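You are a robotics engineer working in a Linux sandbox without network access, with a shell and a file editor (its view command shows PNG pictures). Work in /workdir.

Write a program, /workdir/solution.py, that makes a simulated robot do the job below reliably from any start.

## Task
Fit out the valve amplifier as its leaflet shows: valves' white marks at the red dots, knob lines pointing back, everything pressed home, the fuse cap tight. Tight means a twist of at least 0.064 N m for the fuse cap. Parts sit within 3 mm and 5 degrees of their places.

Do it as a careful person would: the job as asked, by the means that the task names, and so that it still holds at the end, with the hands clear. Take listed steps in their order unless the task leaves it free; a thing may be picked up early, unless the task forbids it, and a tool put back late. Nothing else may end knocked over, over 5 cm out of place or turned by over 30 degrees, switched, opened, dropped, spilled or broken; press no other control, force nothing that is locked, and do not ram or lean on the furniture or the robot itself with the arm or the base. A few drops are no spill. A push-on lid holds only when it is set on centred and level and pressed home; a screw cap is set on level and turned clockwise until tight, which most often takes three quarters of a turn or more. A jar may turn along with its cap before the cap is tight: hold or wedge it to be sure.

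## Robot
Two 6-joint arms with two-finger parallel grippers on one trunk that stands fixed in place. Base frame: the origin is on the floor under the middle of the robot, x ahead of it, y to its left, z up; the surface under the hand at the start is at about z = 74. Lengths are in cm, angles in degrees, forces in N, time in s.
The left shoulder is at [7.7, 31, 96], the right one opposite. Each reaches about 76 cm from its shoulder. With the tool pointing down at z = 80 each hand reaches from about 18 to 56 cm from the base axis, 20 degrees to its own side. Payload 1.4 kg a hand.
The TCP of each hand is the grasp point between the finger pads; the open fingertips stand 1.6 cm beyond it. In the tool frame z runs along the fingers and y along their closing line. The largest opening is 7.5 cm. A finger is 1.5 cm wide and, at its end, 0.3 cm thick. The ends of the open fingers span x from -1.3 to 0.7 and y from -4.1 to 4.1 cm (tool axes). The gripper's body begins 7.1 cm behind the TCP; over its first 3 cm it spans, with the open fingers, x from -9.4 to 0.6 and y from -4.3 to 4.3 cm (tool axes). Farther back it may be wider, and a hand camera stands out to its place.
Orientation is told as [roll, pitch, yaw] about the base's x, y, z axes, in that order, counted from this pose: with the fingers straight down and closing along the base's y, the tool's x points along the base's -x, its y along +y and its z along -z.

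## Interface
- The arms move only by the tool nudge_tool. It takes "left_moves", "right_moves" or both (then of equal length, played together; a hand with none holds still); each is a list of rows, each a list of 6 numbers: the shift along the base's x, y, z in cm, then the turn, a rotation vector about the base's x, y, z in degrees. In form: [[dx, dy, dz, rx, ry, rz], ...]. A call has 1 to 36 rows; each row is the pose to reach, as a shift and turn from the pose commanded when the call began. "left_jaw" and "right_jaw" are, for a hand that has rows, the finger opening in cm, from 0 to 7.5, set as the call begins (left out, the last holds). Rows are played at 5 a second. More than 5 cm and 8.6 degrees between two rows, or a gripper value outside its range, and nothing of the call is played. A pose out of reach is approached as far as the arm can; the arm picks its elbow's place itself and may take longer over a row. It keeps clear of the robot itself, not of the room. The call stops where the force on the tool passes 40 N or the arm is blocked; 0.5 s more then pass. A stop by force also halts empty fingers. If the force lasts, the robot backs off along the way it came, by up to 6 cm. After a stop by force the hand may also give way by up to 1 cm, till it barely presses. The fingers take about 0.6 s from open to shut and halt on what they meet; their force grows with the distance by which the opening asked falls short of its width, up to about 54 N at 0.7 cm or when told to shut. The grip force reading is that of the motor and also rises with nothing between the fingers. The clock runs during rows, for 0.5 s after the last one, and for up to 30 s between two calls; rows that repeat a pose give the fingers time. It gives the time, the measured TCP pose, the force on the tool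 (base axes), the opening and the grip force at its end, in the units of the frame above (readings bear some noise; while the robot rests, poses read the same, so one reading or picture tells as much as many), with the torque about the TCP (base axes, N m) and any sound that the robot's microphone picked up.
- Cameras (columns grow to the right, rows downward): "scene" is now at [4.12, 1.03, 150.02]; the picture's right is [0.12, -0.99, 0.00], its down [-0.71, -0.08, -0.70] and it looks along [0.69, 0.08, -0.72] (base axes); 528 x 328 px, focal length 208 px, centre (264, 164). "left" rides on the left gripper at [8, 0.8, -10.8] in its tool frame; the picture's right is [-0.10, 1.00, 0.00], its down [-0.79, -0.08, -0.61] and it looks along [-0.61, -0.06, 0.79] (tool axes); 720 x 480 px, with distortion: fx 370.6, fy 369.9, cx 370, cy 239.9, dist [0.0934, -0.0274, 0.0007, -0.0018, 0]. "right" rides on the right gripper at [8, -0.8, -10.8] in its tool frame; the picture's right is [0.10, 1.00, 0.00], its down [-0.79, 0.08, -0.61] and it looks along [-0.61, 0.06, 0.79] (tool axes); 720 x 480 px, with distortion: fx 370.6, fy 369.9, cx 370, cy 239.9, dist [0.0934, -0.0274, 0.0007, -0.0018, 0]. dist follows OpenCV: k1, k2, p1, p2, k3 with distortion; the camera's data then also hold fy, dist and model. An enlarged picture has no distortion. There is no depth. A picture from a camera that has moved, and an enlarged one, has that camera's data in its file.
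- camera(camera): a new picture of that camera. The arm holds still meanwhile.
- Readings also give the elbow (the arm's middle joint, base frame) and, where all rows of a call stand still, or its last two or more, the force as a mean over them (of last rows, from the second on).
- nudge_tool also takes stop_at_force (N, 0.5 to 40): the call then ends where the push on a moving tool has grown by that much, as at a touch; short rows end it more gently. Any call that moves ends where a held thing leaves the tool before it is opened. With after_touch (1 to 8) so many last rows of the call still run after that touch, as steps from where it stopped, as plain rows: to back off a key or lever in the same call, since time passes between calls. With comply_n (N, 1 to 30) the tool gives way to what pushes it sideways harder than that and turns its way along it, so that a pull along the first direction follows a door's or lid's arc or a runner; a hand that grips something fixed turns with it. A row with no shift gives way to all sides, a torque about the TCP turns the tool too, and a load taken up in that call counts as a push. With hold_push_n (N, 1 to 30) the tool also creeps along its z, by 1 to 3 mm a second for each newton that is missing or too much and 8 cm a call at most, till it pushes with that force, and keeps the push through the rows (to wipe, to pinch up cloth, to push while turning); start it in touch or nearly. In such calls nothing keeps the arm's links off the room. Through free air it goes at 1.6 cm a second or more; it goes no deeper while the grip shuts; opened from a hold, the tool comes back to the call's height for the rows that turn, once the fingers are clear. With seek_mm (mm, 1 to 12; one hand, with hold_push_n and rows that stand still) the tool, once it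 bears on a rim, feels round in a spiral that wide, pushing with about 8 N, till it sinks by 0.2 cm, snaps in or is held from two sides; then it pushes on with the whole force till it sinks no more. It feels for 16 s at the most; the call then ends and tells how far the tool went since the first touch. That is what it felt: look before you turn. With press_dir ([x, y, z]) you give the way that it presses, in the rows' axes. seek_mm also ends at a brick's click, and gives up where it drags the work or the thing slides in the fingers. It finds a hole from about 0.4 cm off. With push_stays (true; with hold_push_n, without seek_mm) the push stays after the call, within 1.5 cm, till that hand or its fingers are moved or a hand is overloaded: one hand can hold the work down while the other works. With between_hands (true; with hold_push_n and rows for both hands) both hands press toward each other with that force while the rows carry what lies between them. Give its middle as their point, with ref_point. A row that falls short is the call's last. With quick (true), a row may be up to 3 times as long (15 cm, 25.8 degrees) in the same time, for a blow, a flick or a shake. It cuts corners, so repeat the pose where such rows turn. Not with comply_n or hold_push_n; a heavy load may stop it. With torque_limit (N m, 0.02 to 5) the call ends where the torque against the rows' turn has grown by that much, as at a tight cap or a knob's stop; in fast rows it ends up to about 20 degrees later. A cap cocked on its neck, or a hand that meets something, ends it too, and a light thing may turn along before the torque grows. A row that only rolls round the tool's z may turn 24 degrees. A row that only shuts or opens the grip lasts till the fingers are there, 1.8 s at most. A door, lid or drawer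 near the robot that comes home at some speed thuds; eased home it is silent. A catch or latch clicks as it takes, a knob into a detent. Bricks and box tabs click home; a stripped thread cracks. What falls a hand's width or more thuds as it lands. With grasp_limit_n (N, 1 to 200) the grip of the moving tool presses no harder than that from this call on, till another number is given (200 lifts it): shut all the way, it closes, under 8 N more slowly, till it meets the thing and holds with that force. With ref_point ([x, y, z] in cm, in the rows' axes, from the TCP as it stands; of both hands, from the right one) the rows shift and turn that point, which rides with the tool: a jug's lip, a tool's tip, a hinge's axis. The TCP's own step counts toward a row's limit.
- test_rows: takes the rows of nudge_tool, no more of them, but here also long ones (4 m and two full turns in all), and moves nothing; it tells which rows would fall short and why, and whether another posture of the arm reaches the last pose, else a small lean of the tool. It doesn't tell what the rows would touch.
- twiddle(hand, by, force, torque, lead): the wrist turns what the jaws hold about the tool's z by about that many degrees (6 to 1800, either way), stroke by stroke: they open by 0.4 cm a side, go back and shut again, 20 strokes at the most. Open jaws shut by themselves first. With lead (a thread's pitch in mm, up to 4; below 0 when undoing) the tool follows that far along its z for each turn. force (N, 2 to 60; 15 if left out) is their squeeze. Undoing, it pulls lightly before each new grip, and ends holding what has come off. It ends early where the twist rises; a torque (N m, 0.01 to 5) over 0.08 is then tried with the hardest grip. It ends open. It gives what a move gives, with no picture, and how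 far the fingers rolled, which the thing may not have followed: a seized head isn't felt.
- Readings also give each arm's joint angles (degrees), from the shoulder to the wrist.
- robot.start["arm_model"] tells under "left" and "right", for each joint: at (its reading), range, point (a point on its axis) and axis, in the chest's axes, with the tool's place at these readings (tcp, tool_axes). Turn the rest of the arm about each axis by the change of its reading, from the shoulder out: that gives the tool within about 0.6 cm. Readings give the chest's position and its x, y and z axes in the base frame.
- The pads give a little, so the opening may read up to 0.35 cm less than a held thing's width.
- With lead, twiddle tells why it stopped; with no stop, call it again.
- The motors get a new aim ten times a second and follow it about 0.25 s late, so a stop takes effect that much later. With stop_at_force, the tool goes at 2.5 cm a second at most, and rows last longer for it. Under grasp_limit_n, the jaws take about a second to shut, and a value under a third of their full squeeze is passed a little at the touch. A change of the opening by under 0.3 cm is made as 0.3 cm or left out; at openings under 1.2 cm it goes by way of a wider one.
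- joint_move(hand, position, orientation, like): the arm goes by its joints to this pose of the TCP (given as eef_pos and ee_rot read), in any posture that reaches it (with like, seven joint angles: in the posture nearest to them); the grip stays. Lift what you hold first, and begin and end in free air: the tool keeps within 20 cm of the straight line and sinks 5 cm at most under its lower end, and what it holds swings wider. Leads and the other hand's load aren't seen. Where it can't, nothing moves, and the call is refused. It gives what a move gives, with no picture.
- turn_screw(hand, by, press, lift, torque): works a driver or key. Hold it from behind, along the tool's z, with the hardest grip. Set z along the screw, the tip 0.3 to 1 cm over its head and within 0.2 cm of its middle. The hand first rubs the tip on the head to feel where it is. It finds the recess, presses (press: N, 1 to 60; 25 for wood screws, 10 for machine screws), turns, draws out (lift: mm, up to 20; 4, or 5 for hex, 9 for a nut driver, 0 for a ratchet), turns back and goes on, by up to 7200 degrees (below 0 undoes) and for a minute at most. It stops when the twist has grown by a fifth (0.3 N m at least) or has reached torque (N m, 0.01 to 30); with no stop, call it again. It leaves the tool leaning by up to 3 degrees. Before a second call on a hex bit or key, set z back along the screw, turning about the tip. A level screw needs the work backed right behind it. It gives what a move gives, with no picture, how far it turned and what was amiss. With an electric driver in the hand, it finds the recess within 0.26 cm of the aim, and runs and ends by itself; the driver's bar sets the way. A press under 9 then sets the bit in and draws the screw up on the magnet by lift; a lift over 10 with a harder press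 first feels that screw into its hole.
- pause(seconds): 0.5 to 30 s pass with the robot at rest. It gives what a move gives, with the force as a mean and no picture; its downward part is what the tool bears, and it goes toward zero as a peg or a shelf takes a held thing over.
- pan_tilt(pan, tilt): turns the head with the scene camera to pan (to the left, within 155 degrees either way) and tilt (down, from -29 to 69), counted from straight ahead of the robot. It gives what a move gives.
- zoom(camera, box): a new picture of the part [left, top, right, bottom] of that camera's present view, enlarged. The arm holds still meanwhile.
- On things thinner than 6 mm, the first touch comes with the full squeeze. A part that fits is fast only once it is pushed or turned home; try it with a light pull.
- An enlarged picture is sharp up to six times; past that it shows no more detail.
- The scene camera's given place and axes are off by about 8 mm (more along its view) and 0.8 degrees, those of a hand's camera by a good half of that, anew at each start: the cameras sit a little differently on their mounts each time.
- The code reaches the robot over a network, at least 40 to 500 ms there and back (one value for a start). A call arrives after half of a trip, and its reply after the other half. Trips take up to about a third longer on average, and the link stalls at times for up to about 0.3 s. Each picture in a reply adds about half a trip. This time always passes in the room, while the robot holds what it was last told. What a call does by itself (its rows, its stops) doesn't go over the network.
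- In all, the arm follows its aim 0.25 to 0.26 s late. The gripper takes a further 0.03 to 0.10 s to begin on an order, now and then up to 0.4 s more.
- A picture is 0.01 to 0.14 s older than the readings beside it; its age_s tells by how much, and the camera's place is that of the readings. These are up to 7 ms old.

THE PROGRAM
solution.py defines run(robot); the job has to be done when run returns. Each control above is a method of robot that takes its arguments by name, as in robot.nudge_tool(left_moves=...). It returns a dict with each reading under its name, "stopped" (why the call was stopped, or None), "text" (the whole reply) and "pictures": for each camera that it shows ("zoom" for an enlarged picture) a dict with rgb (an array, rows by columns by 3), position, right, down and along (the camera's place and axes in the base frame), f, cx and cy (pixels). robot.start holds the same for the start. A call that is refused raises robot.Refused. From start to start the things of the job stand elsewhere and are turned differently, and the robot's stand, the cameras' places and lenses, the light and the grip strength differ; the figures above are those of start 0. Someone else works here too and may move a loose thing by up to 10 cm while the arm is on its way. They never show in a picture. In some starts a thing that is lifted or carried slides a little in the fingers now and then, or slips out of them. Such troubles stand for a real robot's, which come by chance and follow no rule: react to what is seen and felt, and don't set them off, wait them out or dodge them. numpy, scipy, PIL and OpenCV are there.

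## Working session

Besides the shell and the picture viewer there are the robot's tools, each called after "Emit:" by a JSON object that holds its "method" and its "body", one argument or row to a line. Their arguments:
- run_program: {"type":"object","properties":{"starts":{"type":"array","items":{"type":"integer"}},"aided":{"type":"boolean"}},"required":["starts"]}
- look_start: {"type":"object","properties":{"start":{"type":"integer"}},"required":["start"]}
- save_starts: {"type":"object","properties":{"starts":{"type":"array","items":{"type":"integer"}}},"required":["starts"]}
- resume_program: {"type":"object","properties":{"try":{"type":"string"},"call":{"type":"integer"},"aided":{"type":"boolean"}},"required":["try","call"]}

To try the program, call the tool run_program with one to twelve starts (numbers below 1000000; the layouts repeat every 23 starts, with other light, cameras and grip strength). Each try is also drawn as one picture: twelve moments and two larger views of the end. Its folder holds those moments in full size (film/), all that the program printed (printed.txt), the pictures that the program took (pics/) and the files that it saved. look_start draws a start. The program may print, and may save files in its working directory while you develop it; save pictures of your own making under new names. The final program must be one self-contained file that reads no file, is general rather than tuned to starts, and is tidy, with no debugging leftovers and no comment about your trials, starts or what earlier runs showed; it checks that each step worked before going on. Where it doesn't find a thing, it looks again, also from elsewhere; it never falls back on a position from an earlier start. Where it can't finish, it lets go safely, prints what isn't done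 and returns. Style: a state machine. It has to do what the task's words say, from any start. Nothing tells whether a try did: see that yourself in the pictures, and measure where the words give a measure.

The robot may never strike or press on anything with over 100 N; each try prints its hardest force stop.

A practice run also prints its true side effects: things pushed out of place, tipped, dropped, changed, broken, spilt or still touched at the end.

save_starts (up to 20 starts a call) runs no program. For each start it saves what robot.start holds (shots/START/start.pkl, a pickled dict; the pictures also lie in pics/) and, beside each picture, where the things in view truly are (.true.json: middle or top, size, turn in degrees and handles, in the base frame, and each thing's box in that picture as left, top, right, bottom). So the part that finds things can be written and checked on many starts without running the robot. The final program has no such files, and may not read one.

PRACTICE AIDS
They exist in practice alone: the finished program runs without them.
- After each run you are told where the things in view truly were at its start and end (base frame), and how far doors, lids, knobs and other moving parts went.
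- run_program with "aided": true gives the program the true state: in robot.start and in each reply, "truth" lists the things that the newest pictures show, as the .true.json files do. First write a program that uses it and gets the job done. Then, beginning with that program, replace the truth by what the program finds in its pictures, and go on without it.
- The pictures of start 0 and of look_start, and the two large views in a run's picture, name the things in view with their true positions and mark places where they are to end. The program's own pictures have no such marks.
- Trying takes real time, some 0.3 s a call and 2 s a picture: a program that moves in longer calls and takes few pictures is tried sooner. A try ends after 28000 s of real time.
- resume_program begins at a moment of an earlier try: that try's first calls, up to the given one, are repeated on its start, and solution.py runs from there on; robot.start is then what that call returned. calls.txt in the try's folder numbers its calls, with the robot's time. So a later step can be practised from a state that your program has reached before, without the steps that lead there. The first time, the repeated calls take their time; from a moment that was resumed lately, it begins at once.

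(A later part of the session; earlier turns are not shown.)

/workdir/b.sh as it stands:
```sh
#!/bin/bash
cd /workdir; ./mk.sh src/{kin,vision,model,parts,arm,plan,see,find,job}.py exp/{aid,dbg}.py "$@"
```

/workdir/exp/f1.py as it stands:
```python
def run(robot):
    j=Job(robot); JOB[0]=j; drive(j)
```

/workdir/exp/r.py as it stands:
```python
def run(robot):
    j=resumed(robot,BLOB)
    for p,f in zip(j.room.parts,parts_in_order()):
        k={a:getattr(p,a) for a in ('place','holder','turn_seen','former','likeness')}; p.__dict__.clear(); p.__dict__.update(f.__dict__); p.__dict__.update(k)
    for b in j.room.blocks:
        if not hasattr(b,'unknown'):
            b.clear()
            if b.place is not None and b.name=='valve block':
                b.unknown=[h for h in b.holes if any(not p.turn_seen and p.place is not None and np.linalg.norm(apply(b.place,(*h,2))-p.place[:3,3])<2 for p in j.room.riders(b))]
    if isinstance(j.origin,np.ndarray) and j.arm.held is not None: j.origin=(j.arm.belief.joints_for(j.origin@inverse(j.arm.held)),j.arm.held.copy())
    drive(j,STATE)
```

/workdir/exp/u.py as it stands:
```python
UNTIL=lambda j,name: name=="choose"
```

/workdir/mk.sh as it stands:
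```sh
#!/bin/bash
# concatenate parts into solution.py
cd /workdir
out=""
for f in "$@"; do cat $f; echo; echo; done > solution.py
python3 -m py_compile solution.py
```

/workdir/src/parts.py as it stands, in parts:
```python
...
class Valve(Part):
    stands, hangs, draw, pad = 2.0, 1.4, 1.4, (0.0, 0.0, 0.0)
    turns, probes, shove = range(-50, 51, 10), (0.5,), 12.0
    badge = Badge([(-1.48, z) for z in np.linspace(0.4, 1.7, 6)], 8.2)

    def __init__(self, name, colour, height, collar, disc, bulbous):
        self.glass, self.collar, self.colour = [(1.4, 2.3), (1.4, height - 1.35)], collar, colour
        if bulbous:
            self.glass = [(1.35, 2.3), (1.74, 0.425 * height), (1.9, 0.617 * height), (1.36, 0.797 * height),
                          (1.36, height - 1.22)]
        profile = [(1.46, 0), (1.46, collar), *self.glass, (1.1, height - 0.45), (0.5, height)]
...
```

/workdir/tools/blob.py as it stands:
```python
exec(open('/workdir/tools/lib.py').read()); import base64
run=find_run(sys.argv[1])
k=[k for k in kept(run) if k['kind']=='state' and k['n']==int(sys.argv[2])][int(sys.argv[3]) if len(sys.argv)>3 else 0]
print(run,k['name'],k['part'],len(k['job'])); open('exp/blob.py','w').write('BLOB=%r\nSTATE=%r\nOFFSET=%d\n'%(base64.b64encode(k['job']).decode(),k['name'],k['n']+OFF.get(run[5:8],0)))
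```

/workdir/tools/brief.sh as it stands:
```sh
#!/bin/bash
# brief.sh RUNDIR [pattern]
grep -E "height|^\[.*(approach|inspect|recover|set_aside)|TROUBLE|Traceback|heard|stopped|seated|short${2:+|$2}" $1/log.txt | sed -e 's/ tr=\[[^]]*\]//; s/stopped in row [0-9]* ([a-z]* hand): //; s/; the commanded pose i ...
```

Emit:
{"method": "resume_program", "body": {
  "try": "038_start79",
  "call": 230,
  "aided": true
}}

```text
start 79: the program ran to its end; ended at 323 s after 27 calls; force stops 0; side effects: none; picture: runs/039_start79/film.png
truly, at the start (base frame, cm): glass fuse middle [28.0, 55.9, 76.0], turned -26.0 degrees; small driver valve middle [61.1, 22.0, 79.0], turned -11.0 degrees; black output valve middle [57.0, 28.0, 79.9], turned -26.0 degrees; black output valve middle [67.0, 26.1, 79.9], turned -96.0 degrees; red rectifier valve middle [63.0, 32.0, 79.6], turned -76.0 degrees; valve shield middle [33.9, 60.6, 78.8], turned -31.0 degrees; large knob middle [18.6, 34.0, 74.9], turned -5.0 degrees; small knob middle [46.2, 9.8, 74.9], turned -61.0 degrees; valve amplifier middle [36.8, 39.6, 79.7], turned -45.0 degrees; fuse block middle [28.0, 55.9, 74.8], turned -26.0 degrees; valve block middle [62.0, 27.0, 75.0], turned -56.0 degrees
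truly, at the end (base frame, cm): glass fuse middle [28.0, 55.9, 76.0], turned -26.0 degrees; small driver valve middle [30.4, 45.6, 83.9], turned -45.0 degrees; black output valve middle [38.8, 37.2, 84.9], turned -45.0 degrees; black output valve middle [34.7, 41.3, 84.9], turned -45.0 degrees; red rectifier valve middle [42.9, 33.1, 84.6], turned -45.0 degrees; valve shield middle [33.9, 60.6, 78.8], turned -31.0 degrees; large knob middle [18.6, 34.0, 74.9], turned -5.0 degrees; small knob middle [46.2, 9.8, 74.9], turned -61.0 degrees; white f key middle [8.3, 63.4, 74.8], turned -46.0 degrees; white high c key middle [4.5, 67.2, 74.8], turned -46.0 degrees; white d key middle [0.6, 71.1, 74.8], turned -47.0 degrees; fuse block middle [28.0, 55.9, 74.8], turned -26.0 degrees; white a key middle [-3.2, 74.9, 74.8], turned -47.0 degrees; valve amplifier middle [36.8, 39.6, 79.7], turned -45.0 degrees
```

```bash
cd /workdir && cut -c1-200 runs/039_start79/log.txt | head -30; python3 tools/blob.py 038:70 45; ./b.sh exp/blob.py exp/u.py exp/r.py
```

```text
[230] insert driver t=283 cpu=0 
   #231 nudge7 t=285 off=[ 0.07 -0.    1.23  0.06  1.01 -0.95] tr=[ 0.1   1.34  0.16  0.12 -0.16 -0.08] Fz=5 Mz=0.05 o=2.67/37.9 T(30.6, 45.8, 85.1)/42/3 
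   #232 nudge3 t=286 off=[-0.05  0.09  1.15  0.08  0.38  0.05] tr=[0.13 2.14 2.58 4.2  2.34 0.04] Fz=12 Mz=0.12 o=2.67/37.2 T(30.5, 45.7, 85.1)/43/2 
  #233 height 1.17 read 1.15 at 12.0 N T(30.5, 45.7, 85.1)/43/2
   #234 nudge4 t=288 off=[ 0.08 -0.02  1.23 -0.22  0.12  0.34] tr=[-0.03  0.12 -0.05  0.4   0.12 -0.44] Fz=1 Mz=0.08 o=2.67/37.6 T(30.5, 45.7, 85.1)/44/2 
   #235 nudge2 t=289 off=[ 0.09  0.03  1.24 -0.22  0.12  0.44] tr=[ 0.11  0.01  0.02 -0.03  0.01  0.01] Fz=0 Mz=0.01 o=2.67/36.9 T(30.5, 45.7, 85.1)/44/2 
[235] press driver t=289 cpu=1 
   #236 nudge4 t=290 off=[-0.7   0.21  0.48  0.19  2.01  0.88] tr=[ 0.13  4.01  4.49  9.24  4.61 -0.88] Fz=20 Mz=0.3 o=2.67/36.9 T(30.5, 45.7, 85.0)/44/2 
   #237 nudge7 t=292 off=[ 0.07  0.03  1.02 -0.27  0.32  1.02] tr=[-0.02  0.63  0.26  0.97  0.19 -0.29] Fz=2 Mz=0.13 o=2.67/37.5 T(30.5, 45.7, 84.9)/44/2 
   #238 nudge2 t=294 off=[ 0.09 -0.01  1.06 -0.35  0.25  1.12] tr=[-0.04  0.08 -0.01  0.07  0.   -0.17] Fz=1 Mz=0.05 o=2.67/37.7 T(30.5, 45.7, 84.9)/44/2 
  #239 sight amplifier 0.79/214 dtool=[ 0.03 -0.06 -0.01 -0.14 -0.07 -0.02]  off=[ 0.06 -0.08  1.04 -0.49  0.3   1.1 ] 0.1s
  #239 slid driver 0.64/341 dtool=[0. 0. 0. 0. 0. 0.] dheld=[0. 0. 0. 0. 0. 0.] off=[ 0.06 -0.08  1.04 -0.49  0.3   1.1 ] 1.7s
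  #240 held driver 0.85/288 dtool=[0. 0. 0. 0. 0. 0.] dheld=[-0.07  0.06  0.07 -0.53  0.27 -1.89] off=[-0.   -0.02  1.11 -1.03  0.56 -0.8 ] 0.1s
   #241 nudge5 t=297 off=[-0.94  0.12 -0.14  0.74  2.28  0.03] tr=[-0.27  4.58  5.67 12.87  4.81 -0.16] Fz=22 Mz=0.06 o=2.67/37.8 T(30.5, 45.6, 84.4)/45/2 
   #242 nudge9 t=300 off=[-0.07 -0.03  0.52  0.42  0.32 -0.16] tr=[-0.01  0.76  0.44  0.76  0.15  0.16] Fz=4 Mz=-0.03 o=2.67/37.3 T(30.5, 45.6, 84.3)/45/2 
   #243 nudge2 t=301 off=[-0.04 -0.01  0.54  0.41  0.19 -0.11] tr=[ 0.04  0.09 -0.07  0.12 -0.   -0.01] Fz=2 Mz=-0.03 o=2.67/37.4 T(30.5, 45.6, 84.3)/45/2 
  #244 sight amplifier 0.83/217 dtool=[ 0.02 -0.03 -0.01 -0.02 -0.03 -0.04]  off=[-0.05 -0.05  0.52  0.38  0.18 -0.16] 0.1s
  #244 slid driver 0.58/331 dtool=[0. 0. 0. 0. 0. 0.] dheld=[0. 0. 0. 0. 0. 0.] off=[-0.05 -0.05  0.52  0.38  0.18 -0.16] 1.7s
  #245 held driver 0.84/275 dtool=[0. 0. 0. 0. 0. 0.] dheld=[ 0.02 -0.03  0.01 -0.51 -0.3  -0.22] off=[-0.02 -0.08  0.53 -0.13 -0.12 -0.38] 0.1s
   #246 nudge4 t=305 off=[-0.76  0.12 -0.08  0.29  1.59  0.07] tr=[ 0.15  3.9   4.17  8.31  3.59 -0.  ] Fz=19 Mz=-0.02 o=2.67/37.5 T(30.5, 45.6, 84.3)/45/2 
   #247 nudge24 t=310 off=[-0.85  0.24 -0.27  0.92 -0.08  0.33] tr=[0.35 3.59 4.22 9.85 3.1  0.42] Fz=17 Mz=-0.07 o=2.67/37.5 T(30.3, 45.6, 83.9)/45/2  heard: snap
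   #248 nudge7 t=312 off=[-0.2   0.13  0.12  0.75 -1.64  0.05] tr=[-0.05  0.49  0.08  0.94  0.07  0.25] Fz=0 Mz=-0.01 o=2.67/36.9 T(30.3, 45.6, 83.9)/45/2 
   #249 nudge2 t=313 off=[-0.18  0.15  0.13  0.8  -1.71  0.1 ] tr=[-0.03  0.02 -0.01  0.05 -0.09 -0.05] Fz=1 Mz=0.03 o=2.67/37.6 T(30.3, 45.6, 83.9)/45/2 
[249] release driver t=313 cpu=4 
   #250 nudge4 t=315 off=[-0.18  0.16  0.13  0.8  -1.71  0.1 ] tr=[ 0.    0.03 -0.01  0.04 -0.08 -0.02] Fz=-0 Mz=0.0 o=3.58/0.1 T(30.4, 45.6, 83.9)/45/1 
   #251 nudge7 t=317 p=[31.16 46.02 91.3 ] tr=[-0.22 -0.28 -0.58  0.57 -0.23  0.11] Fz=-1 Mz=0.0 o=3.58/0.2 T(30.4, 45.6, 83.9)/45/1 
[251] check driver t=317 cpu=4 
  #252 sight amplifier 0.75/171 dtool=[-0.04  0.01  0.01  0.09  0.07 -0.05]   0.0s
  #252 seated driver 0.58/310 off=[-0.   -0.05  0.07  0.61 -0.5   1.54] T(30.4, 45.6, 83.9)/45/1
[252] survey driver t=317 cpu=5 
runs/038_start70 carry rectifier 40177
```

Emit:
{"method": "resume_program", "body": {
  "try": "038_start70",
  "call": 45,
  "aided": true
}}

```text
start 70: the program ran to its end; ended at 112 s after 45 calls; force stops 0; side effects: none; picture: runs/040_start70/film.png
truly, at the start (base frame, cm): glass fuse middle [51.3, 20.5, 76.0], turned -62.0 degrees; small driver valve middle [50.2, -24.6, 79.0], turned -49.0 degrees; black output valve middle [50.8, -17.4, 79.9], turned -64.0 degrees; black output valve middle [57.4, -25.1, 79.9], turned -134.0 degrees; red rectifier valve middle [57.9, -17.9, 79.6], turned -114.0 degrees; valve shield middle [61.9, 21.6, 78.8], turned -117.0 degrees; fuse cap middle [41.7, 20.7, 75.1], turned -99.0 degrees; large knob middle [39.9, 15.9, 74.9], turned -57.0 degrees; small knob middle [41.2, -31.3, 74.9], turned -162.0 degrees; fuse block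 middle [51.3, 20.5, 74.8], turned -62.0 degrees; valve amplifier middle [54.0, 2.0, 79.7], turned -90.0 degrees; black key middle [48.2, 34.0, 75.3], turned -89.0 degrees; white f key middle [50.7, 39.0, 74.8], turned -91.0 degrees; black key middle [60.0, 34.0, 75.3], turned -88.0 degrees
truly, at the end (base frame, cm): glass fuse middle [51.3, 20.5, 76.0], turned -62.0 degrees; small driver valve middle [50.2, -24.6, 79.0], turned -49.0 degrees; black output valve middle [50.7, -17.4, 80.0], turned -64.0 degrees; black output valve middle [57.4, -25.1, 79.9], turned -134.0 degrees; red rectifier valve middle [53.7, -6.9, 84.6], turned -90.0 degrees; valve shield middle [61.9, 21.6, 78.8], turned -117.0 degrees; fuse cap middle [41.7, 20.7, 75.1], turned -99.0 degrees; large knob middle [39.9, 15.9, 74.9], turned -57.0 degrees; small knob middle [41.2, -31.3, 74.9], turned -162.0 degrees; black key middle [48.2, 34.0, 75.3], turned -89.0 degrees; white f key middle [50.7, 39.0, 74.8], turned -91.0 degrees; white high c key middle [50.7, 44.4, 74.8], turned -91.0 degrees; white d key middle [50.7, 49.8, 74.8], turned -92.0 degrees; white a key middle [50.7, 55.2, 74.8], turned -92.0 degrees; fuse block middle [51.3, 20.5, 74.8], turned -62.0 degrees; valve block middle [54.1, -21.2, 75.0], turned -94.0 degrees
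```

```bash
cd /workdir && cut -c1-200 runs/040_start70/log.txt | head -60
```

```text
[45] carry rectifier t=56 cpu=0 
   #46 nudge8 t=59 off=[-0.43 -0.07  3.61 -0.58  1.28 -0.42] tr=[-0.18 -0.9   0.13 -0.66 -0.3  -0.53] Fz=-0 Mz=-0.01 o=3.56/32.1 T(53.2, -7.4, 86.5)/-1/9 
  #47 sight amplifier 0.80/200 dtool=[-0.07 -0.12 -0.02 -0.23  0.15 -0.01]  off=[-0.51 -0.21  3.58 -0.81  1.43 -0.44] 0.0s
  #47 slid rectifier 0.69/405 dtool=[0. 0. 0. 0. 0. 0.] dheld=[-0.15 -0.87 -1.49 -8.6   0.4  -2.22] off=[-0.7  -1.1   2.11 -9.44  1.84 -2.55] 1.6s
  #48 held rectifier 0.79/312 dtool=[0. 0. 0. 0. 0. 0.] dheld=[-0.1  -0.03  0.08 -0.35  0.92  0.79] off=[-0.79 -1.11  2.2  -9.75  2.83 -1.83] 0.1s
[48] align rectifier t=59 cpu=2 
   #49 nudge6 t=63 off=[-0.08 -0.04  1.97 -0.23  0.92  0.11] tr=[-0.1  -1.27  0.81 -1.29 -0.06  0.32] Fz=-1 Mz=0.0 o=3.56/32.6 T(53.7, -6.9, 86.4)/1/1 
   #50 nudge1 t=64 off=[0.24 0.07 2.03 0.02 0.16 0.01] tr=[-0.09 -0.96  0.31 -0.77 -0.16  0.21] Fz=-0 Mz=-0.03 o=3.56/32.3 T(54.0, -6.8, 86.5)/1/1 
   #51 nudge1 t=65 off=[-0.01  0.04  1.96 -0.06  0.66  0.17] tr=[-0.08 -0.77  0.33 -0.17 -0.16  0.22] Fz=-1 Mz=-0.01 o=3.56/32.4 T(53.8, -6.8, 86.4)/1/1 
   #52 nudge1 t=66 off=[ 0.03 -0.12  1.87 -0.39  0.66 -0.08] tr=[-0.05 -0.71  0.29 -0.54 -0.1   0.18] Fz=-1 Mz=-0.04 o=3.56/32.8 T(53.8, -7.0, 86.3)/0/1 
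  #53 sight amplifier 0.84/161 dtool=[-0.09  0.05  0.05 -0.03  0.05  0.17]  off=[-0.06 -0.08  1.92 -0.43  0.71  0.09] 0.0s
  #53 slid rectifier 0.70/405 dtool=[0. 0. 0. 0. 0. 0.] dheld=[0. 0. 0. 0. 0. 0.] off=[-0.06 -0.08  1.92 -0.43  0.71  0.09] 1.5s
  #54 held rectifier 0.83/315 dtool=[0. 0. 0. 0. 0. 0.] dheld=[-0.03 -0.02  0.02 -0.2   0.33  0.16] off=[-0.09 -0.09  1.94 -0.62  1.03  0.25] 0.1s
   #55 nudge1 t=69 off=[ 0.06  0.12  2.08 -0.23  0.63  0.03] tr=[-0.14 -0.44  0.1  -0.6  -0.12  0.15] Fz=0 Mz=0.0 o=3.56/32.6 T(54.0, -6.8, 86.4)/0/1 
   #56 nudge1 t=70 off=[ 0.13  0.01  2.05 -0.23  0.63 -0.17] tr=[ 0.01 -0.4   0.09 -0.74  0.3   0.06] Fz=-0 Mz=-0.04 o=3.56/32.2 T(54.0, -6.8, 86.4)/0/1 
  #57 sight amplifier 0.87/155 dtool=[-0.02  0.04 -0.    0.03 -0.02  0.09]  off=[ 0.11  0.05  2.05 -0.2   0.62 -0.07] 0.0s
[57] insert rectifier t=70 cpu=4 
   #58 nudge7 t=72 off=[ 0.28  0.09  1.52 -0.42  0.54 -0.17] tr=[-0.08  1.29  0.05  0.13 -0.05  0.06] Fz=2 Mz=0.02 o=3.56/32.4 T(54.2, -6.8, 86.0)/0/1 
   #59 nudge4 t=74 off=[ 0.02 -0.01  1.25 -0.64  0.68 -0.09] tr=[-0.18  4.09  3.58  7.22  0.72 -0.49] Fz=12 Mz=-0.01 o=3.56/32.5 T(54.2, -6.9, 86.0)/0/2 
  #60 height 1.57 read 1.25 at 12.0 N T(54.2, -6.9, 86.0)/0/2
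   #61 nudge7 t=76 off=[ 0.24  0.15  1.54 -0.26  0.07 -0.17] tr=[-0.04  0.28 -0.15  0.59  0.   -0.15] Fz=0 Mz=0.02 o=3.56/32.7 T(54.2, -6.9, 86.0)/0/1 
   #62 nudge2 t=77 off=[ 0.24  0.15  1.55 -0.19  0.09 -0.11] tr=[ 0.05 -0.01  0.03 -0.02  0.13  0.04] Fz=0 Mz=-0.05 o=3.56/32.1 T(54.2, -6.9, 86.0)/0/1 
   #63 nudge7 t=79 off=[ 0.27  0.17  2.11 -0.07 -0.29 -0.11] tr=[ 0.01 -1.26  0.09 -0.32  0.06  0.03] Fz=-2 Mz=0.04 o=3.56/32.2 T(54.2, -6.9, 86.5)/0/2 
[63] align rectifier t=79 cpu=4 
   #64 nudge1 t=80 off=[-0.01 -0.11  2.11 -0.33  0.26  0.03] tr=[-0.18 -0.96  0.4  -0.11 -0.43 -0.08] Fz=-1 Mz=0.0 o=3.56/32.5 T(53.9, -7.0, 86.4)/0/1 
   #65 nudge1 t=81 off=[-0.11  0.06  2.01 -0.14  0.43  0.12] tr=[-0.26 -0.87  0.24 -0.29 -0.52  0.13] Fz=-1 Mz=0.01 o=3.56/32.2 T(53.8, -6.9, 86.4)/0/1 
   #66 nudge1 t=82 off=[-0.03 -0.16  1.98 -0.51  0.3  -0.19] tr=[-0.15 -0.67  0.14 -0.55 -0.02  0.15] Fz=-1 Mz=0.01 o=3.56/32.0 T(53.9, -7.1, 86.4)/0/1 
   #67 nudge1 t=83 off=[ 0.08 -0.02  2.08 -0.19  0.09 -0.01] tr=[-0.09 -0.54  0.17 -0.61 -0.21  0.16] Fz=-1 Mz=0.01 o=3.56/32.7 T(54.0, -7.0, 86.5)/0/1 
  #68 sight amplifier 0.82/159 dtool=[ 0.02 -0.04 -0.   -0.03 -0.03 -0.07]  off=[ 0.11 -0.07  2.07 -0.22  0.06 -0.07] 0.0s
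  #68 slid rectifier 0.69/408 dtool=[0. 0. 0. 0. 0. 0.] dheld=[0. 0. 0. 0. 0. 0.] off=[ 0.11 -0.07  2.07 -0.22  0.06 -0.07] 1.6s
  #69 held rectifier 0.78/315 dtool=[0. 0. 0. 0. 0. 0.] dheld=[-0.03 -0.02 -0.   -0.04  0.08 -0.08] off=[ 0.08 -0.09  2.07 -0.27  0.13 -0.16] 0.1s
   #70 nudge1 t=86 off=[ 0.01 -0.12  1.96 -0.3   0.23 -0.16] tr=[-0.07 -0.42 -0.09 -0.36 -0.56  0.12] Fz=-0 Mz=-0.03 o=3.56/32.4 T(53.9, -7.0, 86.4)/0/1 
   #71 nudge1 t=87 off=[-0.11  0.11  1.98  0.15  0.37  0.22] tr=[-0.09 -0.29 -0.17 -0.45 -0.37  0.07] Fz=-1 Mz=-0.05 o=3.56/32.1 T(53.8, -6.8, 86.4)/0/1 
   #72 nudge1 t=88 off=[ 0.05 -0.09  1.99 -0.19  0.16 -0.2 ] tr=[-0.03 -0.26 -0.06 -0.6   0.03  0.02] Fz=0 Mz=0.02 o=3.56/32.3 T(53.9, -7.0, 86.4)/0/1 
  #73 sight amplifier 0.86/160 dtool=[-0.02  0.01 -0.01  0.03  0.04  0.04]  off=[ 0.02 -0.08  1.99 -0.16  0.2  -0.16] 0.1s
[73] insert rectifier t=88 cpu=6 
   #74 nudge7 t=90 off=[-0.15 -0.05  1.19 -0.34  0.98  0.  ] tr=[-0.04  1.01 -0.02 -0.36  0.22  0.04] Fz=1 Mz=0.02 o=3.56/31.7 T(53.8, -6.9, 85.7)/0/0 
   #75 nudge4 t=92 off=[-0.51 -0.13  0.34 -0.58  1.21  0.07] tr=[-0.1   3.33  3.57  7.47  1.07 -0.46] Fz=11 Mz=0.02 o=3.56/32.7 T(53.7, -7.0, 85.1)/0/1 
  #76 height 0.70 read 0.34 at 12.0 N T(53.7, -7.0, 85.1)/0/1
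   #77 nudge7 t=94 off=[-0.24  0.05  0.67 -0.11  0.53  0.16] tr=[ 0.02  0.28 -0.1   0.64  0.2  -0.03] Fz=-1 Mz=0.0 o=3.56/32.5 T(53.7, -7.0, 85.1)/0/1 
   #78 nudge2 t=95 off=[-0.23  0.04  0.68 -0.11  0.53  0.06] tr=[ 0.    0.    0.02 -0.01 -0.06 -0.08] Fz=-1 Mz=0.01 o=3.56/32.3 T(53.7, -7.0, 85.1)/0/1 
[78] press rectifier t=95 cpu=7 
   #79 nudge6 t=98 off=[-0.31  0.13  0.07  0.02  0.14  0.25] tr=[-0.07  8.71  5.92 17.99  2.54 -0.9 ] Fz=4 Mz=-0.01 o=3.56/32.0 T(53.7, -6.9, 84.6)/0/2 stopped in row 6 (right hand): the arm was block
   #80 joint0 t=99 off=[-0.26  0.13  0.15  0.05  0.05  0.25] tr=[ 0.03  0.05  0.05 -0.01  0.01  0.03] Fz=2 Mz=0.02 o=3.56/32.0 T(53.7, -6.9, 84.6)/0/1 
   #81 nudge2 t=100 off=[-0.26  0.11  0.14  0.05  0.05  0.25] tr=[ 0.02  0.01 -0.04  0.03  0.01  0.02] Fz=0 Mz=0.0 o=3.56/31.7 T(53.7, -6.9, 84.6)/0/1 
   #82 nudge2 t=101 off=[-0.26  0.11  0.14  0.05  0.05  0.25] tr=[ 0.  0.  0.  0.  0. -0.] Fz=1 Mz=-0.02 o=3.56/32.0 T(53.7, -6.9, 84.6)/0/1 
[82] release rectifier t=101 cpu=7 
   #83 nudge4 t=102 off=[-0.25  0.1   0.14  0.05  0.05  0.15] tr=[ 0.   -0.    0.    0.01 -0.06 -0.08] Fz=-0 Mz=0.01 o=4.56/0.0 T(53.7, -6.9, 84.6)/0/1 
   #84 nudge9 t=105 p=[53.03 -6.45 93.73] tr=[ 0.1  -0.9  -0.71  0.6  -0.07 -0.07] Fz=-3 Mz=0.02 o=4.56/0.1 T(53.7, -6.9, 84.6)/0/1 
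[84] check rectifier t=105 cpu=7 
  #85 sight amplifier 0.93/84 dtool=[ 0.03 -0.05  0.02 -0.09 -0.11  0.  ]   0.0s
  #85 seated rectifier 0.75/132 off=[ 0.    0.02 -0.15 -0.44  0.29 -0.02] T(53.7, -6.9, 84.6)/0/1
[85] survey rectifier t=105 cpu=7 
   #86 nudge17 t=110 p=[ 24.67 -41.18  99.01] tr=[ 0.15 -0.13  0.39 -0.16  0.3   0.05] Fz=-0 Mz=-0.02 o=4.56/0.1 T(53.7, -6.9, 84.6)/0/1 
   #87 pan_t0 t=111 p=[ 24.68 -41.18  99.01] tr=[ 0.14 -0.14  0.41 -0.16  0.3   0.04] Fz=-0 Mz=0.0 o=4.56/0.1 T(53.7, -6.9, 84.6)/0/1 
  #89 outlook scene eye=[  2.04   0.8  148.59]
  #90 measure amplifier guess=[53.23  2.59] -> [53.24  2.59] 0 s=0.93/352 like=0.89 m=1 0.0s
[90] search rectifier t=111 cpu=7 
[90] choose rectifier t=111 cpu=7 
```

```bash
cd /workdir && sed -i 's/^PUSHES = .*/PUSHES = ((25, 0), (23, 2), (32, 0), (25, 3.5), (37, 0), (37, 0))    # N of each press, and degrees by which it rocks/' src/job.py && sed -i 's/(0.5,), 12.0/(0.5,), 14.0/' src/parts.py && ./b.sh exp/f1.py
```

```text
(no output)
```

Emit:
{"method": "run_program", "body": {
  "starts": [80,105,106,97,98,100],
  "aided": true
}}

```text
start 80: the program ran to its end; ended at 550 s after 359 calls; force stops 0; side effects: none; picture: runs/041_start80/film.png
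truly, at the start (base frame, cm): glass fuse middle [52.3, -23.9, 76.0], turned -112.0 degrees; black output valve middle [19.8, -43.6, 79.9], turned -111.0 degrees; red rectifier valve middle [24.4, -49.2, 79.6], turned -161.0 degrees; valve shield middle [61.6, -30.3, 78.8], turned -126.0 degrees; fuse cap middle [51.9, -15.2, 75.1], turned -129.0 degrees; large knob middle [41.4, -13.2, 74.9], turned -59.0 degrees; valve amplifier middle [39.6, -36.8, 79.7], turned -135.0 degrees; valve block middle [19.3, -48.7, 75.0], turned -141.0 degrees; fuse block middle [52.3, -23.9, 74.8], turned -112.0 degrees; amplifier leaflet middle [48.7, -63.6, 87.3], turned -136.0 degrees; black key middle [58.1, -10.0, 75.3], turned -134.0 degrees; white f key middle [63.4, -8.3, 74.8], turned -136.0 degrees; black key middle [66.5, -18.4, 75.3], turned -133.0 degrees
truly, at the end (base frame, cm): small driver valve middle [45.7, -30.4, 83.9], turned -135.0 degrees; black output valve middle [37.3, -38.8, 84.9], turned -135.0 degrees; black output valve middle [41.3, -34.7, 84.9], turned -135.0 degrees; red rectifier valve middle [33.1, -42.9, 84.6], turned -135.0 degrees; valve shield middle [62.2, -30.0, 78.8], turned -109.0 degrees; fuse cap middle [51.9, -15.2, 75.1], turned -129.0 degrees; large knob middle [41.4, -13.2, 74.9], turned -59.0 degrees; small knob middle [28.4, -55.1, 74.9], turned 172.0 degrees; valve block middle [19.3, -48.6, 75.0], turned -141.0 degrees; valve amplifier middle [39.6, -36.8, 79.7], turned -135.0 degrees; amplifier leaflet middle [48.7, -63.6, 87.3], turned -136.0 degrees
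shield: it is not to be seen over its seat
shield: it is not to be seen over its seat
shield: it is not to be seen over its seat
shield: it is not to be seen over its seat
shield: it is not to be seen over its seat
shield: it is not to be seen over its seat
shield: it is not to be seen over its seat
Not fitted: shield, fuse, fuse cap, small knob, large knob

start 105: the program ran to its end; ended at 657 s after 397 calls; force stops 0; side effects: none; picture: runs/041_start105/film.png
truly, at the start (base frame, cm): glass fuse middle [26.5, 54.3, 76.0], turned -33.0 degrees; small driver valve middle [57.8, 21.6, 79.0], turned 0.0 degrees; black output valve middle [52.7, 26.7, 79.9], turned -15.0 degrees; black output valve middle [62.9, 26.7, 79.9], turned -85.0 degrees; red rectifier valve middle [57.8, 31.8, 79.6], turned -65.0 degrees; valve shield middle [23.5, 62.3, 78.8], turned -52.0 degrees; large knob middle [19.5, 47.1, 74.9], turned -26.0 degrees; small knob middle [44.8, 13.2, 74.9], turned -79.0 degrees; valve amplifier middle [36.8, 39.6, 79.7], turned -45.0 degrees; fuse block middle [26.5, 54.3, 74.8], turned -33.0 degrees; black key middle [10.0, 58.1, 75.3], turned -44.0 degrees; amplifier leaflet middle [53.5, 58.9, 87.3], turned -46.0 degrees; white f key middle [8.3, 63.4, 74.8], turned -46.0 degrees; valve block middle [57.8, 26.7, 75.0], turned -45.0 degrees; white high c key middle [4.5, 67.2, 74.8], turned -46.0 degrees
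truly, at the end (base frame, cm): small driver valve middle [30.3, 45.6, 83.9], turned -45.0 degrees; black output valve middle [38.8, 37.2, 84.9], turned -45.0 degrees; black output valve middle [34.7, 41.3, 84.9], turned -45.0 degrees; red rectifier valve middle [42.9, 33.2, 84.6], turned -45.0 degrees; valve shield middle [23.7, 62.5, 78.8], turned -53.0 degrees; fuse cap middle [18.9, 53.4, 75.1], turned -76.0 degrees; large knob middle [19.5, 47.1, 74.9], turned -26.0 degrees; small knob middle [44.8, 13.2, 74.9], turned -79.0 degrees; white f key middle [8.3, 63.4, 74.8], turned -46.0 degrees; white high c key middle [4.5, 67.2, 74.8], turned -46.0 degrees; black key middle [18.4, 66.5, 75.3], turned -43.0 degrees; fuse block middle [26.5, 54.3, 74.8], turned -33.0 degrees; white d key middle [0.6, 71.1, 74.8], turned -47.0 degrees; white a key middle [-3.2, 74.9, 74.8], turned -47.0 degrees; valve amplifier middle [36.8, 39.6, 79.7], turned -45.0 degrees
shield: it is not to be seen over its seat
shield: it is not to be seen over its seat
shield: it is not to be seen over its seat
shield: it is not to be seen over its seat
shield: it is not to be seen over its seat
shield: it is not to be seen over its seat
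shield: it is not to be seen over its seat
Not fitted: shield, fuse, fuse cap, small knob, large knob

start 106: the program ran to its end; ended at 623 s after 388 calls; force stops 0; side effects: none; picture: runs/041_start106/film.png
truly, at the start (base frame, cm): small driver valve middle [16.1, -50.8, 79.0], turned -93.0 degrees; black output valve middle [21.5, -46.0, 79.9], turned -108.0 degrees; black output valve middle [20.9, -56.2, 79.9], turned -178.0 degrees; red rectifier valve middle [26.3, -51.4, 79.6], turned -158.0 degrees; valve shield middle [58.1, -28.9, 78.8], turned -156.0 degrees; fuse cap middle [44.8, -11.0, 75.1], turned -166.0 degrees; large knob middle [35.3, -19.0, 74.9], turned -67.0 degrees; valve block middle [21.2, -51.1, 75.0], turned -138.0 degrees; valve amplifier middle [39.6, -36.8, 79.7], turned -135.0 degrees; black key middle [58.1, -10.0, 75.3], turned -134.0 degrees; fuse block middle [52.8, -25.1, 74.8], turned -126.0 degrees; white f key middle [63.4, -8.3, 74.8], turned -136.0 degrees
truly, at the end (base frame, cm): small driver valve middle [45.7, -30.4, 83.9], turned -135.0 degrees; black output valve middle [37.3, -38.8, 84.9], turned -135.0 degrees; black output valve middle [41.3, -34.8, 84.9], turned -135.0 degrees; red rectifier valve middle [33.1, -42.9, 84.6], turned -135.0 degrees; valve shield middle [58.4, -29.1, 78.8], turned -156.0 degrees; fuse cap middle [44.8, -11.0, 75.1], turned -166.0 degrees; large knob middle [35.3, -19.0, 74.9], turned -67.0 degrees; small knob middle [10.0, -63.8, 74.9], turned -167.0 degrees; valve block middle [21.1, -51.1, 75.0], turned -138.0 degrees; valve amplifier middle [39.6, -36.8, 79.7], turned -135.0 degrees
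shield: it is not to be seen over its seat
shield: it is not to be seen over its seat
shield: it is not to be seen over its seat
shield: it is not to be seen over its seat
shield: it is not to be seen over its seat
shield: it is not to be seen over its seat
shield: it is not to be seen over its seat
Not fitted: shield, fuse, fuse cap, small knob, large knob

start 97: the program ran to its end; ended at 420 s after 271 calls; force stops 0; side effects: none; picture: runs/041_start97/film.png
truly, at the start (base frame, cm): glass fuse middle [53.6, 21.3, 76.0], turned -94.0 degrees; small driver valve middle [47.3, -26.0, 79.0], turned -49.0 degrees; black output valve middle [47.8, -18.8, 79.9], turned -64.0 degrees; black output valve middle [54.5, -26.5, 79.9], turned -134.0 degrees; red rectifier valve middle [55.0, -19.3, 79.6], turned -114.0 degrees; valve shield middle [68.3, 20.1, 78.8], turned -76.0 degrees; fuse cap middle [53.7, 29.4, 75.1], turned -83.0 degrees; large knob middle [36.3, 10.3, 74.9], turned -39.0 degrees; small knob middle [57.4, -34.3, 74.9], turned -157.0 degrees; valve amplifier middle [54.0, 2.0, 79.7], turned -90.0 degrees; fuse block middle [53.6, 21.3, 74.8], turned -94.0 degrees; black key middle [48.2, 34.0, 75.3], turned -89.0 degrees; white f key middle [50.7, 39.0, 74.8], turned -91.0 degrees; valve block middle [51.2, -22.7, 75.0], turned -94.0 degrees; black key middle [60.0, 34.0, 75.3], turned -88.0 degrees
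truly, at the end (base frame, cm): glass fuse middle [53.6, 21.3, 76.0], turned -94.0 degrees; small driver valve middle [49.2, -22.7, 77.5], turned -30.0 degrees; black output valve middle [53.8, -1.1, 84.9], turned -90.0 degrees; black output valve middle [53.8, 4.7, 84.9], turned -90.0 degrees; red rectifier valve middle [53.8, -6.9, 84.6], turned -90.0 degrees; valve shield middle [68.3, 20.1, 78.8], turned -76.0 degrees; fuse cap middle [53.7, 29.4, 75.1], turned -83.0 degrees; large knob middle [36.3, 10.3, 74.9], turned -39.0 degrees; small knob middle [57.4, -34.3, 74.9], turned -157.0 degrees; black key middle [48.2, 34.0, 75.3], turned -89.0 degrees; white f key middle [50.7, 39.0, 74.8], turned -91.0 degrees; white high c key middle [50.7, 44.4, 74.8], turned -91.0 degrees; white d key middle [50.7, 49.8, 74.8], turned -92.0 degrees; white a key middle [50.7, 55.2, 74.8], turned -92.0 degrees; valve block middle [51.1, -22.6, 75.0], turned -94.0 degrees; fuse block middle [53.6, 21.3, 74.8], turned -94.0 degrees
driver: it is not to be seen over its seat
driver: it is not to be seen over its seat
driver: it is not to be seen over its seat
driver: it is not to be seen over its seat
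driver: it is not to be seen over its seat
driver: it is not to be seen over its seat
driver: it is not to be seen over its seat
Not fitted: driver, shield, fuse, fuse cap, small knob, large knob

start 98: the program ran to its end; ended at 453 s after 275 calls; force stops 0; side effects: none; picture: runs/041_start98/film.png
truly, at the start (base frame, cm): small driver valve middle [48.1, -26.2, 79.0], turned -46.0 degrees; black output valve middle [48.2, -19.0, 79.9], turned -61.0 degrees; black output valve middle [55.3, -26.3, 79.9], turned -131.0 degrees; red rectifier valve middle [55.4, -19.1, 79.6], turned -111.0 degrees; valve shield middle [63.0, 22.0, 78.8], turned -56.0 degrees; fuse cap middle [43.0, 20.0, 75.1], turned -118.0 degrees; large knob middle [36.0, 17.2, 74.9], turned -48.0 degrees; small knob middle [36.0, -23.1, 74.9], turned -107.0 degrees; black key middle [48.2, 34.0, 75.3], turned -89.0 degrees; white high c key middle [50.7, 44.4, 74.8], turned -91.0 degrees; white f key middle [50.7, 39.0, 74.8], turned -91.0 degrees; white d key middle [50.7, 49.8, 74.8], turned -92.0 degrees; white a key middle [50.7, 55.2, 74.8], turned -92.0 degrees; black key middle [60.0, 34.0, 75.3], turned -88.0 degrees; fuse block middle [52.0, 20.1, 74.8], turned -88.0 degrees; valve block middle [51.7, -22.6, 75.0], turned -91.0 degrees
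truly, at the end (base frame, cm): small driver valve middle [50.1, -22.4, 77.5], turned -21.0 degrees; black output valve middle [53.8, -1.1, 84.9], turned -90.0 degrees; black output valve middle [53.8, 4.7, 84.9], turned -90.0 degrees; red rectifier valve middle [53.8, -6.9, 84.6], turned -90.0 degrees; valve shield middle [63.0, 22.0, 78.8], turned -56.0 degrees; fuse cap middle [43.0, 20.0, 75.1], turned -118.0 degrees; large knob middle [36.0, 17.2, 74.9], turned -48.0 degrees; small knob middle [36.0, -23.1, 74.9], turned -107.0 degrees; black key middle [48.2, 34.0, 75.3], turned -89.0 degrees; white high c key middle [50.7, 44.4, 74.8], turned -91.0 degrees; white f key middle [50.7, 39.0, 74.8], turned -91.0 degrees; white d key middle [50.7, 49.8, 74.8], turned -92.0 degrees; white a key middle [50.7, 55.2, 74.8], turned -92.0 degrees; valve block middle [51.6, -22.6, 75.0], turned -91.0 degrees; black key middle [60.0, 34.0, 75.3], turned -88.0 degrees; fuse block middle [52.0, 20.1, 74.8], turned -88.0 degrees
driver: it is not to be seen over its seat
driver: it is not to be seen over its seat
driver: it is not to be seen over its seat
driver: it is not to be seen over its seat
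driver: it is not to be seen over its seat
driver: it is not to be seen over its seat
driver: it is not to be seen over its seat
Not fitted: driver, shield, fuse, fuse cap, small knob, large knob

start 100: the program ran to its end; ended at 572 s after 367 calls; force stops 0; side effects: none; picture: runs/041_start100/film.png
truly, at the start (base frame, cm): glass fuse middle [57.7, 24.7, 76.0], turned -91.0 degrees; small driver valve middle [39.4, -22.9, 79.0], turned -64.0 degrees; black output valve middle [41.8, -16.1, 79.9], turned -79.0 degrees; black output valve middle [46.2, -25.3, 79.9], turned -149.0 degrees; red rectifier valve middle [48.6, -18.5, 79.6], turned -129.0 degrees; valve shield middle [63.6, 20.5, 78.8], turned -89.0 degrees; fuse cap middle [40.5, 25.4, 75.1], turned -64.0 degrees; large knob middle [41.4, 18.9, 74.9], turned -8.0 degrees; small knob middle [58.8, -29.7, 74.9], turned -92.0 degrees; valve amplifier middle [54.0, 2.0, 79.7], turned -90.0 degrees; black key middle [48.2, 34.0, 75.3], turned -89.0 degrees; fuse block middle [57.7, 24.7, 74.8], turned -91.0 degrees; valve block middle [44.0, -20.7, 75.0], turned -109.0 degrees; white f key middle [50.7, 39.0, 74.8], turned -91.0 degrees
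truly, at the end (base frame, cm): small driver valve middle [53.8, 10.8, 83.9], turned -90.0 degrees; black output valve middle [53.8, -1.1, 84.9], turned -90.0 degrees; black output valve middle [53.8, 4.7, 84.9], turned -90.0 degrees; red rectifier valve middle [53.8, -6.9, 84.6], turned -90.0 degrees; valve shield middle [64.1, 20.0, 78.8], turned -96.0 degrees; fuse cap middle [40.5, 25.4, 75.1], turned -64.0 degrees; large knob middle [41.4, 18.9, 74.9], turned -8.0 degrees; small knob middle [58.8, -29.7, 74.9], turned -92.0 degrees; black key middle [48.2, 34.0, 75.3], turned -89.0 degrees; white f key middle [50.7, 39.0, 74.8], turned -91.0 degrees; white high c key middle [50.7, 44.4, 74.8], turned -91.0 degrees; white d key middle [50.7, 49.8, 74.8], turned -92.0 degrees; valve block middle [43.9, -20.6, 75.0], turned -110.0 degrees; white a key middle [50.7, 55.2, 74.8], turned -92.0 degrees; black key middle [60.0, 34.0, 75.3], turned -88.0 degrees; fuse block middle [57.7, 24.7, 74.8], turned -91.0 degrees
shield: it is not to be seen over its seat
shield: it is not to be seen over its seat
shield: it is not to be seen over its seat
shield: it is not to be seen over its seat
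shield: it is not to be seen over its seat
shield: it is not to be seen over its seat
shield: it is not to be seen over its seat
Not fitted: shield, fuse, fuse cap, small knob, large knob
```

```bash
cd /workdir && grep -B6 -m1 TROUBLE runs/041_start97/log.txt | cut -c1-190; awk '/\] set_aside/,0' runs/041_start97/log.txt | cut -c1-190 | head -30; grep -A3 "\] grasp driver" runs/041_start97/log.txt | cut -c1-190; for s in 80 105 106 97 98 100; do W=130 tools/brief.sh runs/041_start$s | grep -E "height|snap|stopped" | grep -v "heard: snap" | awk '{printf "%s ", ($2=="height")? $3 : "S"}'; echo; done
```

```text
   #171 nudge9 t=240 off=[ -6.66 -36.8   -2.73   0.23   0.44  40.5 ] tr=[ 0.07 -0.97 -0.46  0.25  0.23  0.08] Fz=-1 Mz=0.03 o=2.68/32.2 T(47.2, -26.0, 81.2)/41/2 
   #172 nudge3 t=241 off=[ -6.59 -36.88  -0.04  -0.01   0.2   40.47] tr=[-0.2  -0.72 -0.62  0.42 -0.16 -0.33] Fz=-2 Mz=0.02 o=2.68/31.8 T(47.2, -26.1, 83.9)/41/2 
[172] carry driver t=241 cpu=41 
   #173 nudge16 t=246 off=[-0.14  0.08  4.78  0.43 -0.05 -0.13] tr=[-0.09  0.64 -0.54  0.07  0.04 -0.39] Fz=-1 Mz=-0.03 o=2.65/30.5 T(53.6, 10.9, 88.6)/-2/1 
  #174 slid driver 0.73/380 dtool=[0. 0. 0. 0. 0. 0.] dheld=[0. 0. 0. 0. 0. 0.] off=[-0.14  0.08  4.78  0.43 -0.05 -0.13] 1.8s
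  #175 held driver 0.89/318 dtool=[0. 0. 0. 0. 0. 0.] dheld=[-0.03  0.02  0.06  0.41 -0.15 -2.57] off=[-0.17  0.1   4.85  0.84 -0.2  -2.7 ] 0.1s
TROUBLE carry driver Trouble('it is not to be seen over its seat')
[237] set_aside driver t=363 cpu=63 
   #238 nudge17 t=368 off=[ -6.52 -36.77  -0.22  -0.35  -0.18  40.5 ] tr=[ 0.05  0.5   0.16 -0.25 -0.47 -0.2 ] Fz=1 Mz=-0.03 o=2.65/29.8 T(47.3, -26.1, 83.8)/41/1 
  #239 sight amplifier 0.48/229 dtool=[-0.  0. -0.  0. -0.  0.]  off=[ -6.52 -36.77  -0.22  -0.35  -0.18  40.5 ] 0.4s
  #239 slid driver 0.66/381 dtool=[0. 0. 0. 0. 0. 0.] dheld=[0. 0. 0. 0. 0. 0.] off=[ -6.52 -36.77  -0.22  -0.35  -0.18  40.5 ] 1.7s
  #240 held driver 0.87/320 dtool=[0. 0. 0. 0. 0. 0.] dheld=[-0.11 -0.03  0.06  0.04 -0.43  0.74] off=[ -6.59 -36.87  -0.16  -0.17  -0.58  41.24] 0.1s
   #241 nudge5 t=372 off=[ -6.26 -36.65  -3.44   0.47   0.88  40.87] tr=[ 0.21  0.38 -0.33 -0.78  0.22  0.25] Fz=1 Mz=0.05 o=2.65/30.1 T(47.8, -26.0, 80.5)/40/1 
   #242 nudge1 t=373 off=[ -5.75 -36.66  -3.26   0.01  -0.09  40.9 ] tr=[ 0.11  0.29 -0.13 -0.87 -0.27  0.17] Fz=0 Mz=0.04 o=2.65/30.3 T(48.2, -26.1, 80.7)/40/1 
   #243 nudge11 t=376 off=[ -5.55 -36.5   -3.67   1.13  -0.27  40.77] tr=[ 0.34  2.6   0.3   0.18  0.76 -0.42] Fz=8 Mz=-0.01 o=2.65/30.2 T(48.5, -26.0, 80.4)/40/2 
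   #244 nudge2 t=377 off=[ -5.64 -36.73  -3.04   0.19   0.13  40.9 ] tr=[ 0.32 -0.61 -0.44 -0.07  0.36 -0.14] Fz=-2 Mz=-0.02 o=2.65/30.1 T(48.3, -26.2, 80.8)/40/3 
   #245 nudge1 t=378 off=[ -5.64 -36.75  -3.04   0.25   0.17  40.97] tr=[ 0.31 -0.55 -0.23 -0.83 -0.27  0.01] Fz=-2 Mz=0.0 o=2.65/30.2 T(48.3, -26.2, 80.9)/40/2 
   #246 nudge1 t=379 off=[ -5.23 -36.65  -2.85   0.16  -0.84  41.09] tr=[ 0.23 -0.42 -0.2  -0.42 -0.24  0.21] Fz=-2 Mz=-0.04 o=2.65/29.9 T(48.6, -26.1, 81.1)/40/2 
   #247 nudge1 t=380 off=[ -5.47 -36.71  -2.96   0.34  -0.38  41.04] tr=[ 0.28 -0.36 -0.23  0.17  0.35  0.25] Fz=-1 Mz=0.05 o=2.65/29.9 T(48.5, -26.1, 81.0)/40/2 
   #248 nudge11 t=383 off=[ -5.73 -36.46  -3.64   1.42   0.72  41.08] tr=[ 0.15  2.45  0.41 -0.28  0.69 -0.14] Fz=8 Mz=-0.03 o=2.65/30.0 T(48.3, -26.0, 80.4)/40/4 
   #249 nudge2 t=384 off=[ -5.9  -36.34  -3.25   0.45   0.77  40.8 ] tr=[ 0.05 -0.97  0.26 -0.82  0.14 -0.04] Fz=-2 Mz=0.0 o=2.65/29.7 T(48.0, -25.8, 80.6)/40/5 
   #250 nudge1 t=385 off=[ -5.38 -36.44  -3.06  -0.17  -0.3   40.71] tr=[ 0.05 -0.68  0.15 -0.41  0.28 -0.39] Fz=-2 Mz=0.04 o=2.65/30.3 T(48.5, -25.9, 80.8)/40/4 
   #251 nudge1 t=386 off=[ -5.58 -36.49  -3.16  -0.38   0.04  40.91] tr=[ 0.01 -0.49  0.    0.2   0.02 -0.28] Fz=-2 Mz=0.04 o=2.65/30.3 T(48.3, -26.0, 80.7)/40/4 
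   #252 nudge11 t=388 off=[ -5.63 -36.22  -3.69   0.67   0.54  41.17] tr=[-0.01  2.51  0.64  0.08  0.77 -0.4 ] Fz=8 Mz=-0.07 o=2.65/30.3 T(48.3, -25.8, 80.4)/41/8 
   #253 nudge2 t=390 off=[ -5.89 -36.48  -3.25   0.19   0.14  41.  ] tr=[-0.11 -1.15  0.31 -0.34  0.39 -0.06] Fz=-2 Mz=-0.01 o=2.65/29.6 T(47.9, -25.8, 80.7)/41/8 
   #254 nudge1 t=390 off=[ -5.91 -36.45  -3.22   0.19   0.13  41.1 ] tr=[-0.12 -0.86  0.26 -0.78 -0.26  0.38] Fz=-0 Mz=0.0 o=2.65/30.0 T(47.9, -25.8, 80.7)/41/8 
   #255 nudge1 t=391 off=[ -5.8  -36.37  -3.19   0.29  -0.03  40.8 ] tr=[-0.19 -0.69  0.11 -0.57 -0.26  0.13] Fz=-0 Mz=0.03 o=2.65/29.9 T(48.0, -25.8, 80.8)/40/8 
   #256 nudge11 t=394 off=[ -5.71 -36.07  -3.73   1.88   0.16  40.94] tr=[ 0.08  2.21  0.88 -0.17  1.13 -0.33] Fz=8 Mz=-0.05 o=2.65/29.8 T(48.2, -25.7, 80.4)/40/10 
   #257 nudge2 t=395 off=[ -6.17 -36.73  -3.16   0.26   0.29  40.85] tr=[-0.07 -0.8   0.06 -0.01  0.33 -0.18] Fz=-3 Mz=-0.03 o=2.65/30.3 T(47.6, -26.1, 80.8)/40/11 
   #258 nudge1 t=396 off=[ -5.95 -36.66  -3.14   0.06  -0.31  40.92] tr=[-0.15 -0.66 -0.14  0.13 -0.36 -0.22] Fz=-1 Mz=0.0 o=2.65/30.3 T(47.8, -26.1, 80.8)/40/10 
   #259 nudge11 t=399 off=[ -6.22 -36.32  -3.97   1.48   0.75  41.26] tr=[-0.15  2.06  0.59 -0.23  0.57 -0.32] Fz=6 Mz=-0.05 o=2.65/30.3 T(47.7, -26.0, 80.2)/41/12 
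   #260 nudge2 t=400 off=[ -5.92 -36.86  -3.25   0.31   0.2   40.84] tr=[-0.18 -1.06 -0.35  0.33  0.35 -0.36] Fz=-2 Mz=-0.02 o=2.65/30.2 T(47.8, -26.3, 80.7)/40/12 
   #261 nudge1 t=401 off=[ -5.88 -36.9   -3.26   0.2    0.13  40.9 ] tr=[-0.12 -0.88 -0.26 -0.4   0.25 -0.16] Fz=-1 Mz=-0.03 o=2.65/30.2 T(47.8, -26.3, 80.8)/40/12 
   #262 nudge1 t=402 off=[ -5.75 -36.88  -3.19   0.07  -0.18  40.8 ] tr=[-0.15 -0.6  -0.34 -0.23 -0.3  -0.32] Fz=-0 Mz=0.0 o=2.65/30.4 T(48.0, -26.3, 80.8)/40/12 
   #263 nudge11 t=405 off=[ -5.84 -36.62  -3.78   1.29   0.4   41.08] tr=[-0.04  2.38  0.45 -0.41  0.66 -0.35] Fz=7 Mz=-0.06 o=2.65/29.7 T(48.0, -26.3, 80.4)/40/13 
   #264 nudge2 t=406 off=[ -5.75 -36.88  -3.13   0.21   0.37  40.85] tr=[ 0.16 -0.81 -0.27 -0.13  0.17 -0.33] Fz=-3 Mz=-0.01 o=2.65/30.4 T(48.0, -26.6, 80.9)/40/14 
   #265 nudge1 t=407 off=[ -5.59 -36.88  -3.08   0.08   0.06  40.85] tr=[ 0.11 -0.67 -0.2  -0.3   0.15 -0.29] Fz=-1 Mz=0.01 o=2.65/30.2 T(48.1, -26.6, 80.9)/40/14 
[169] grasp driver t=233 cpu=41 
   #170 nudge8 t=237 p=[ 47.13 -25.19  80.9 ] tr=[ 0.23  0.3   0.06 -0.58  0.36  0.18] Fz=1 Mz=-0.02 o=2.68/32.6 T(47.4, -26.0, 79.0)/41/2 
[170] lift driver t=237 cpu=41 
   #171 nudge9 t=240 off=[ -6.66 -36.8   -2.73   0.23   0.44  40.5 ] tr=[ 0.07 -0.97 -0.46  0.25  0.23  0.08] Fz=-1 Mz=0.03 o=2.68/32.2 T(47.2, -26.0, 81.2)/41/2 
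0.77 0.53 0.62 0.22 
0.61 0.61 0.71 0.61 
0.73 0.63 0.69 0.70 
0.65 0.69 0.59 
0.63 0.61 0.64 
0.62 0.52 0.58 0.62 
```

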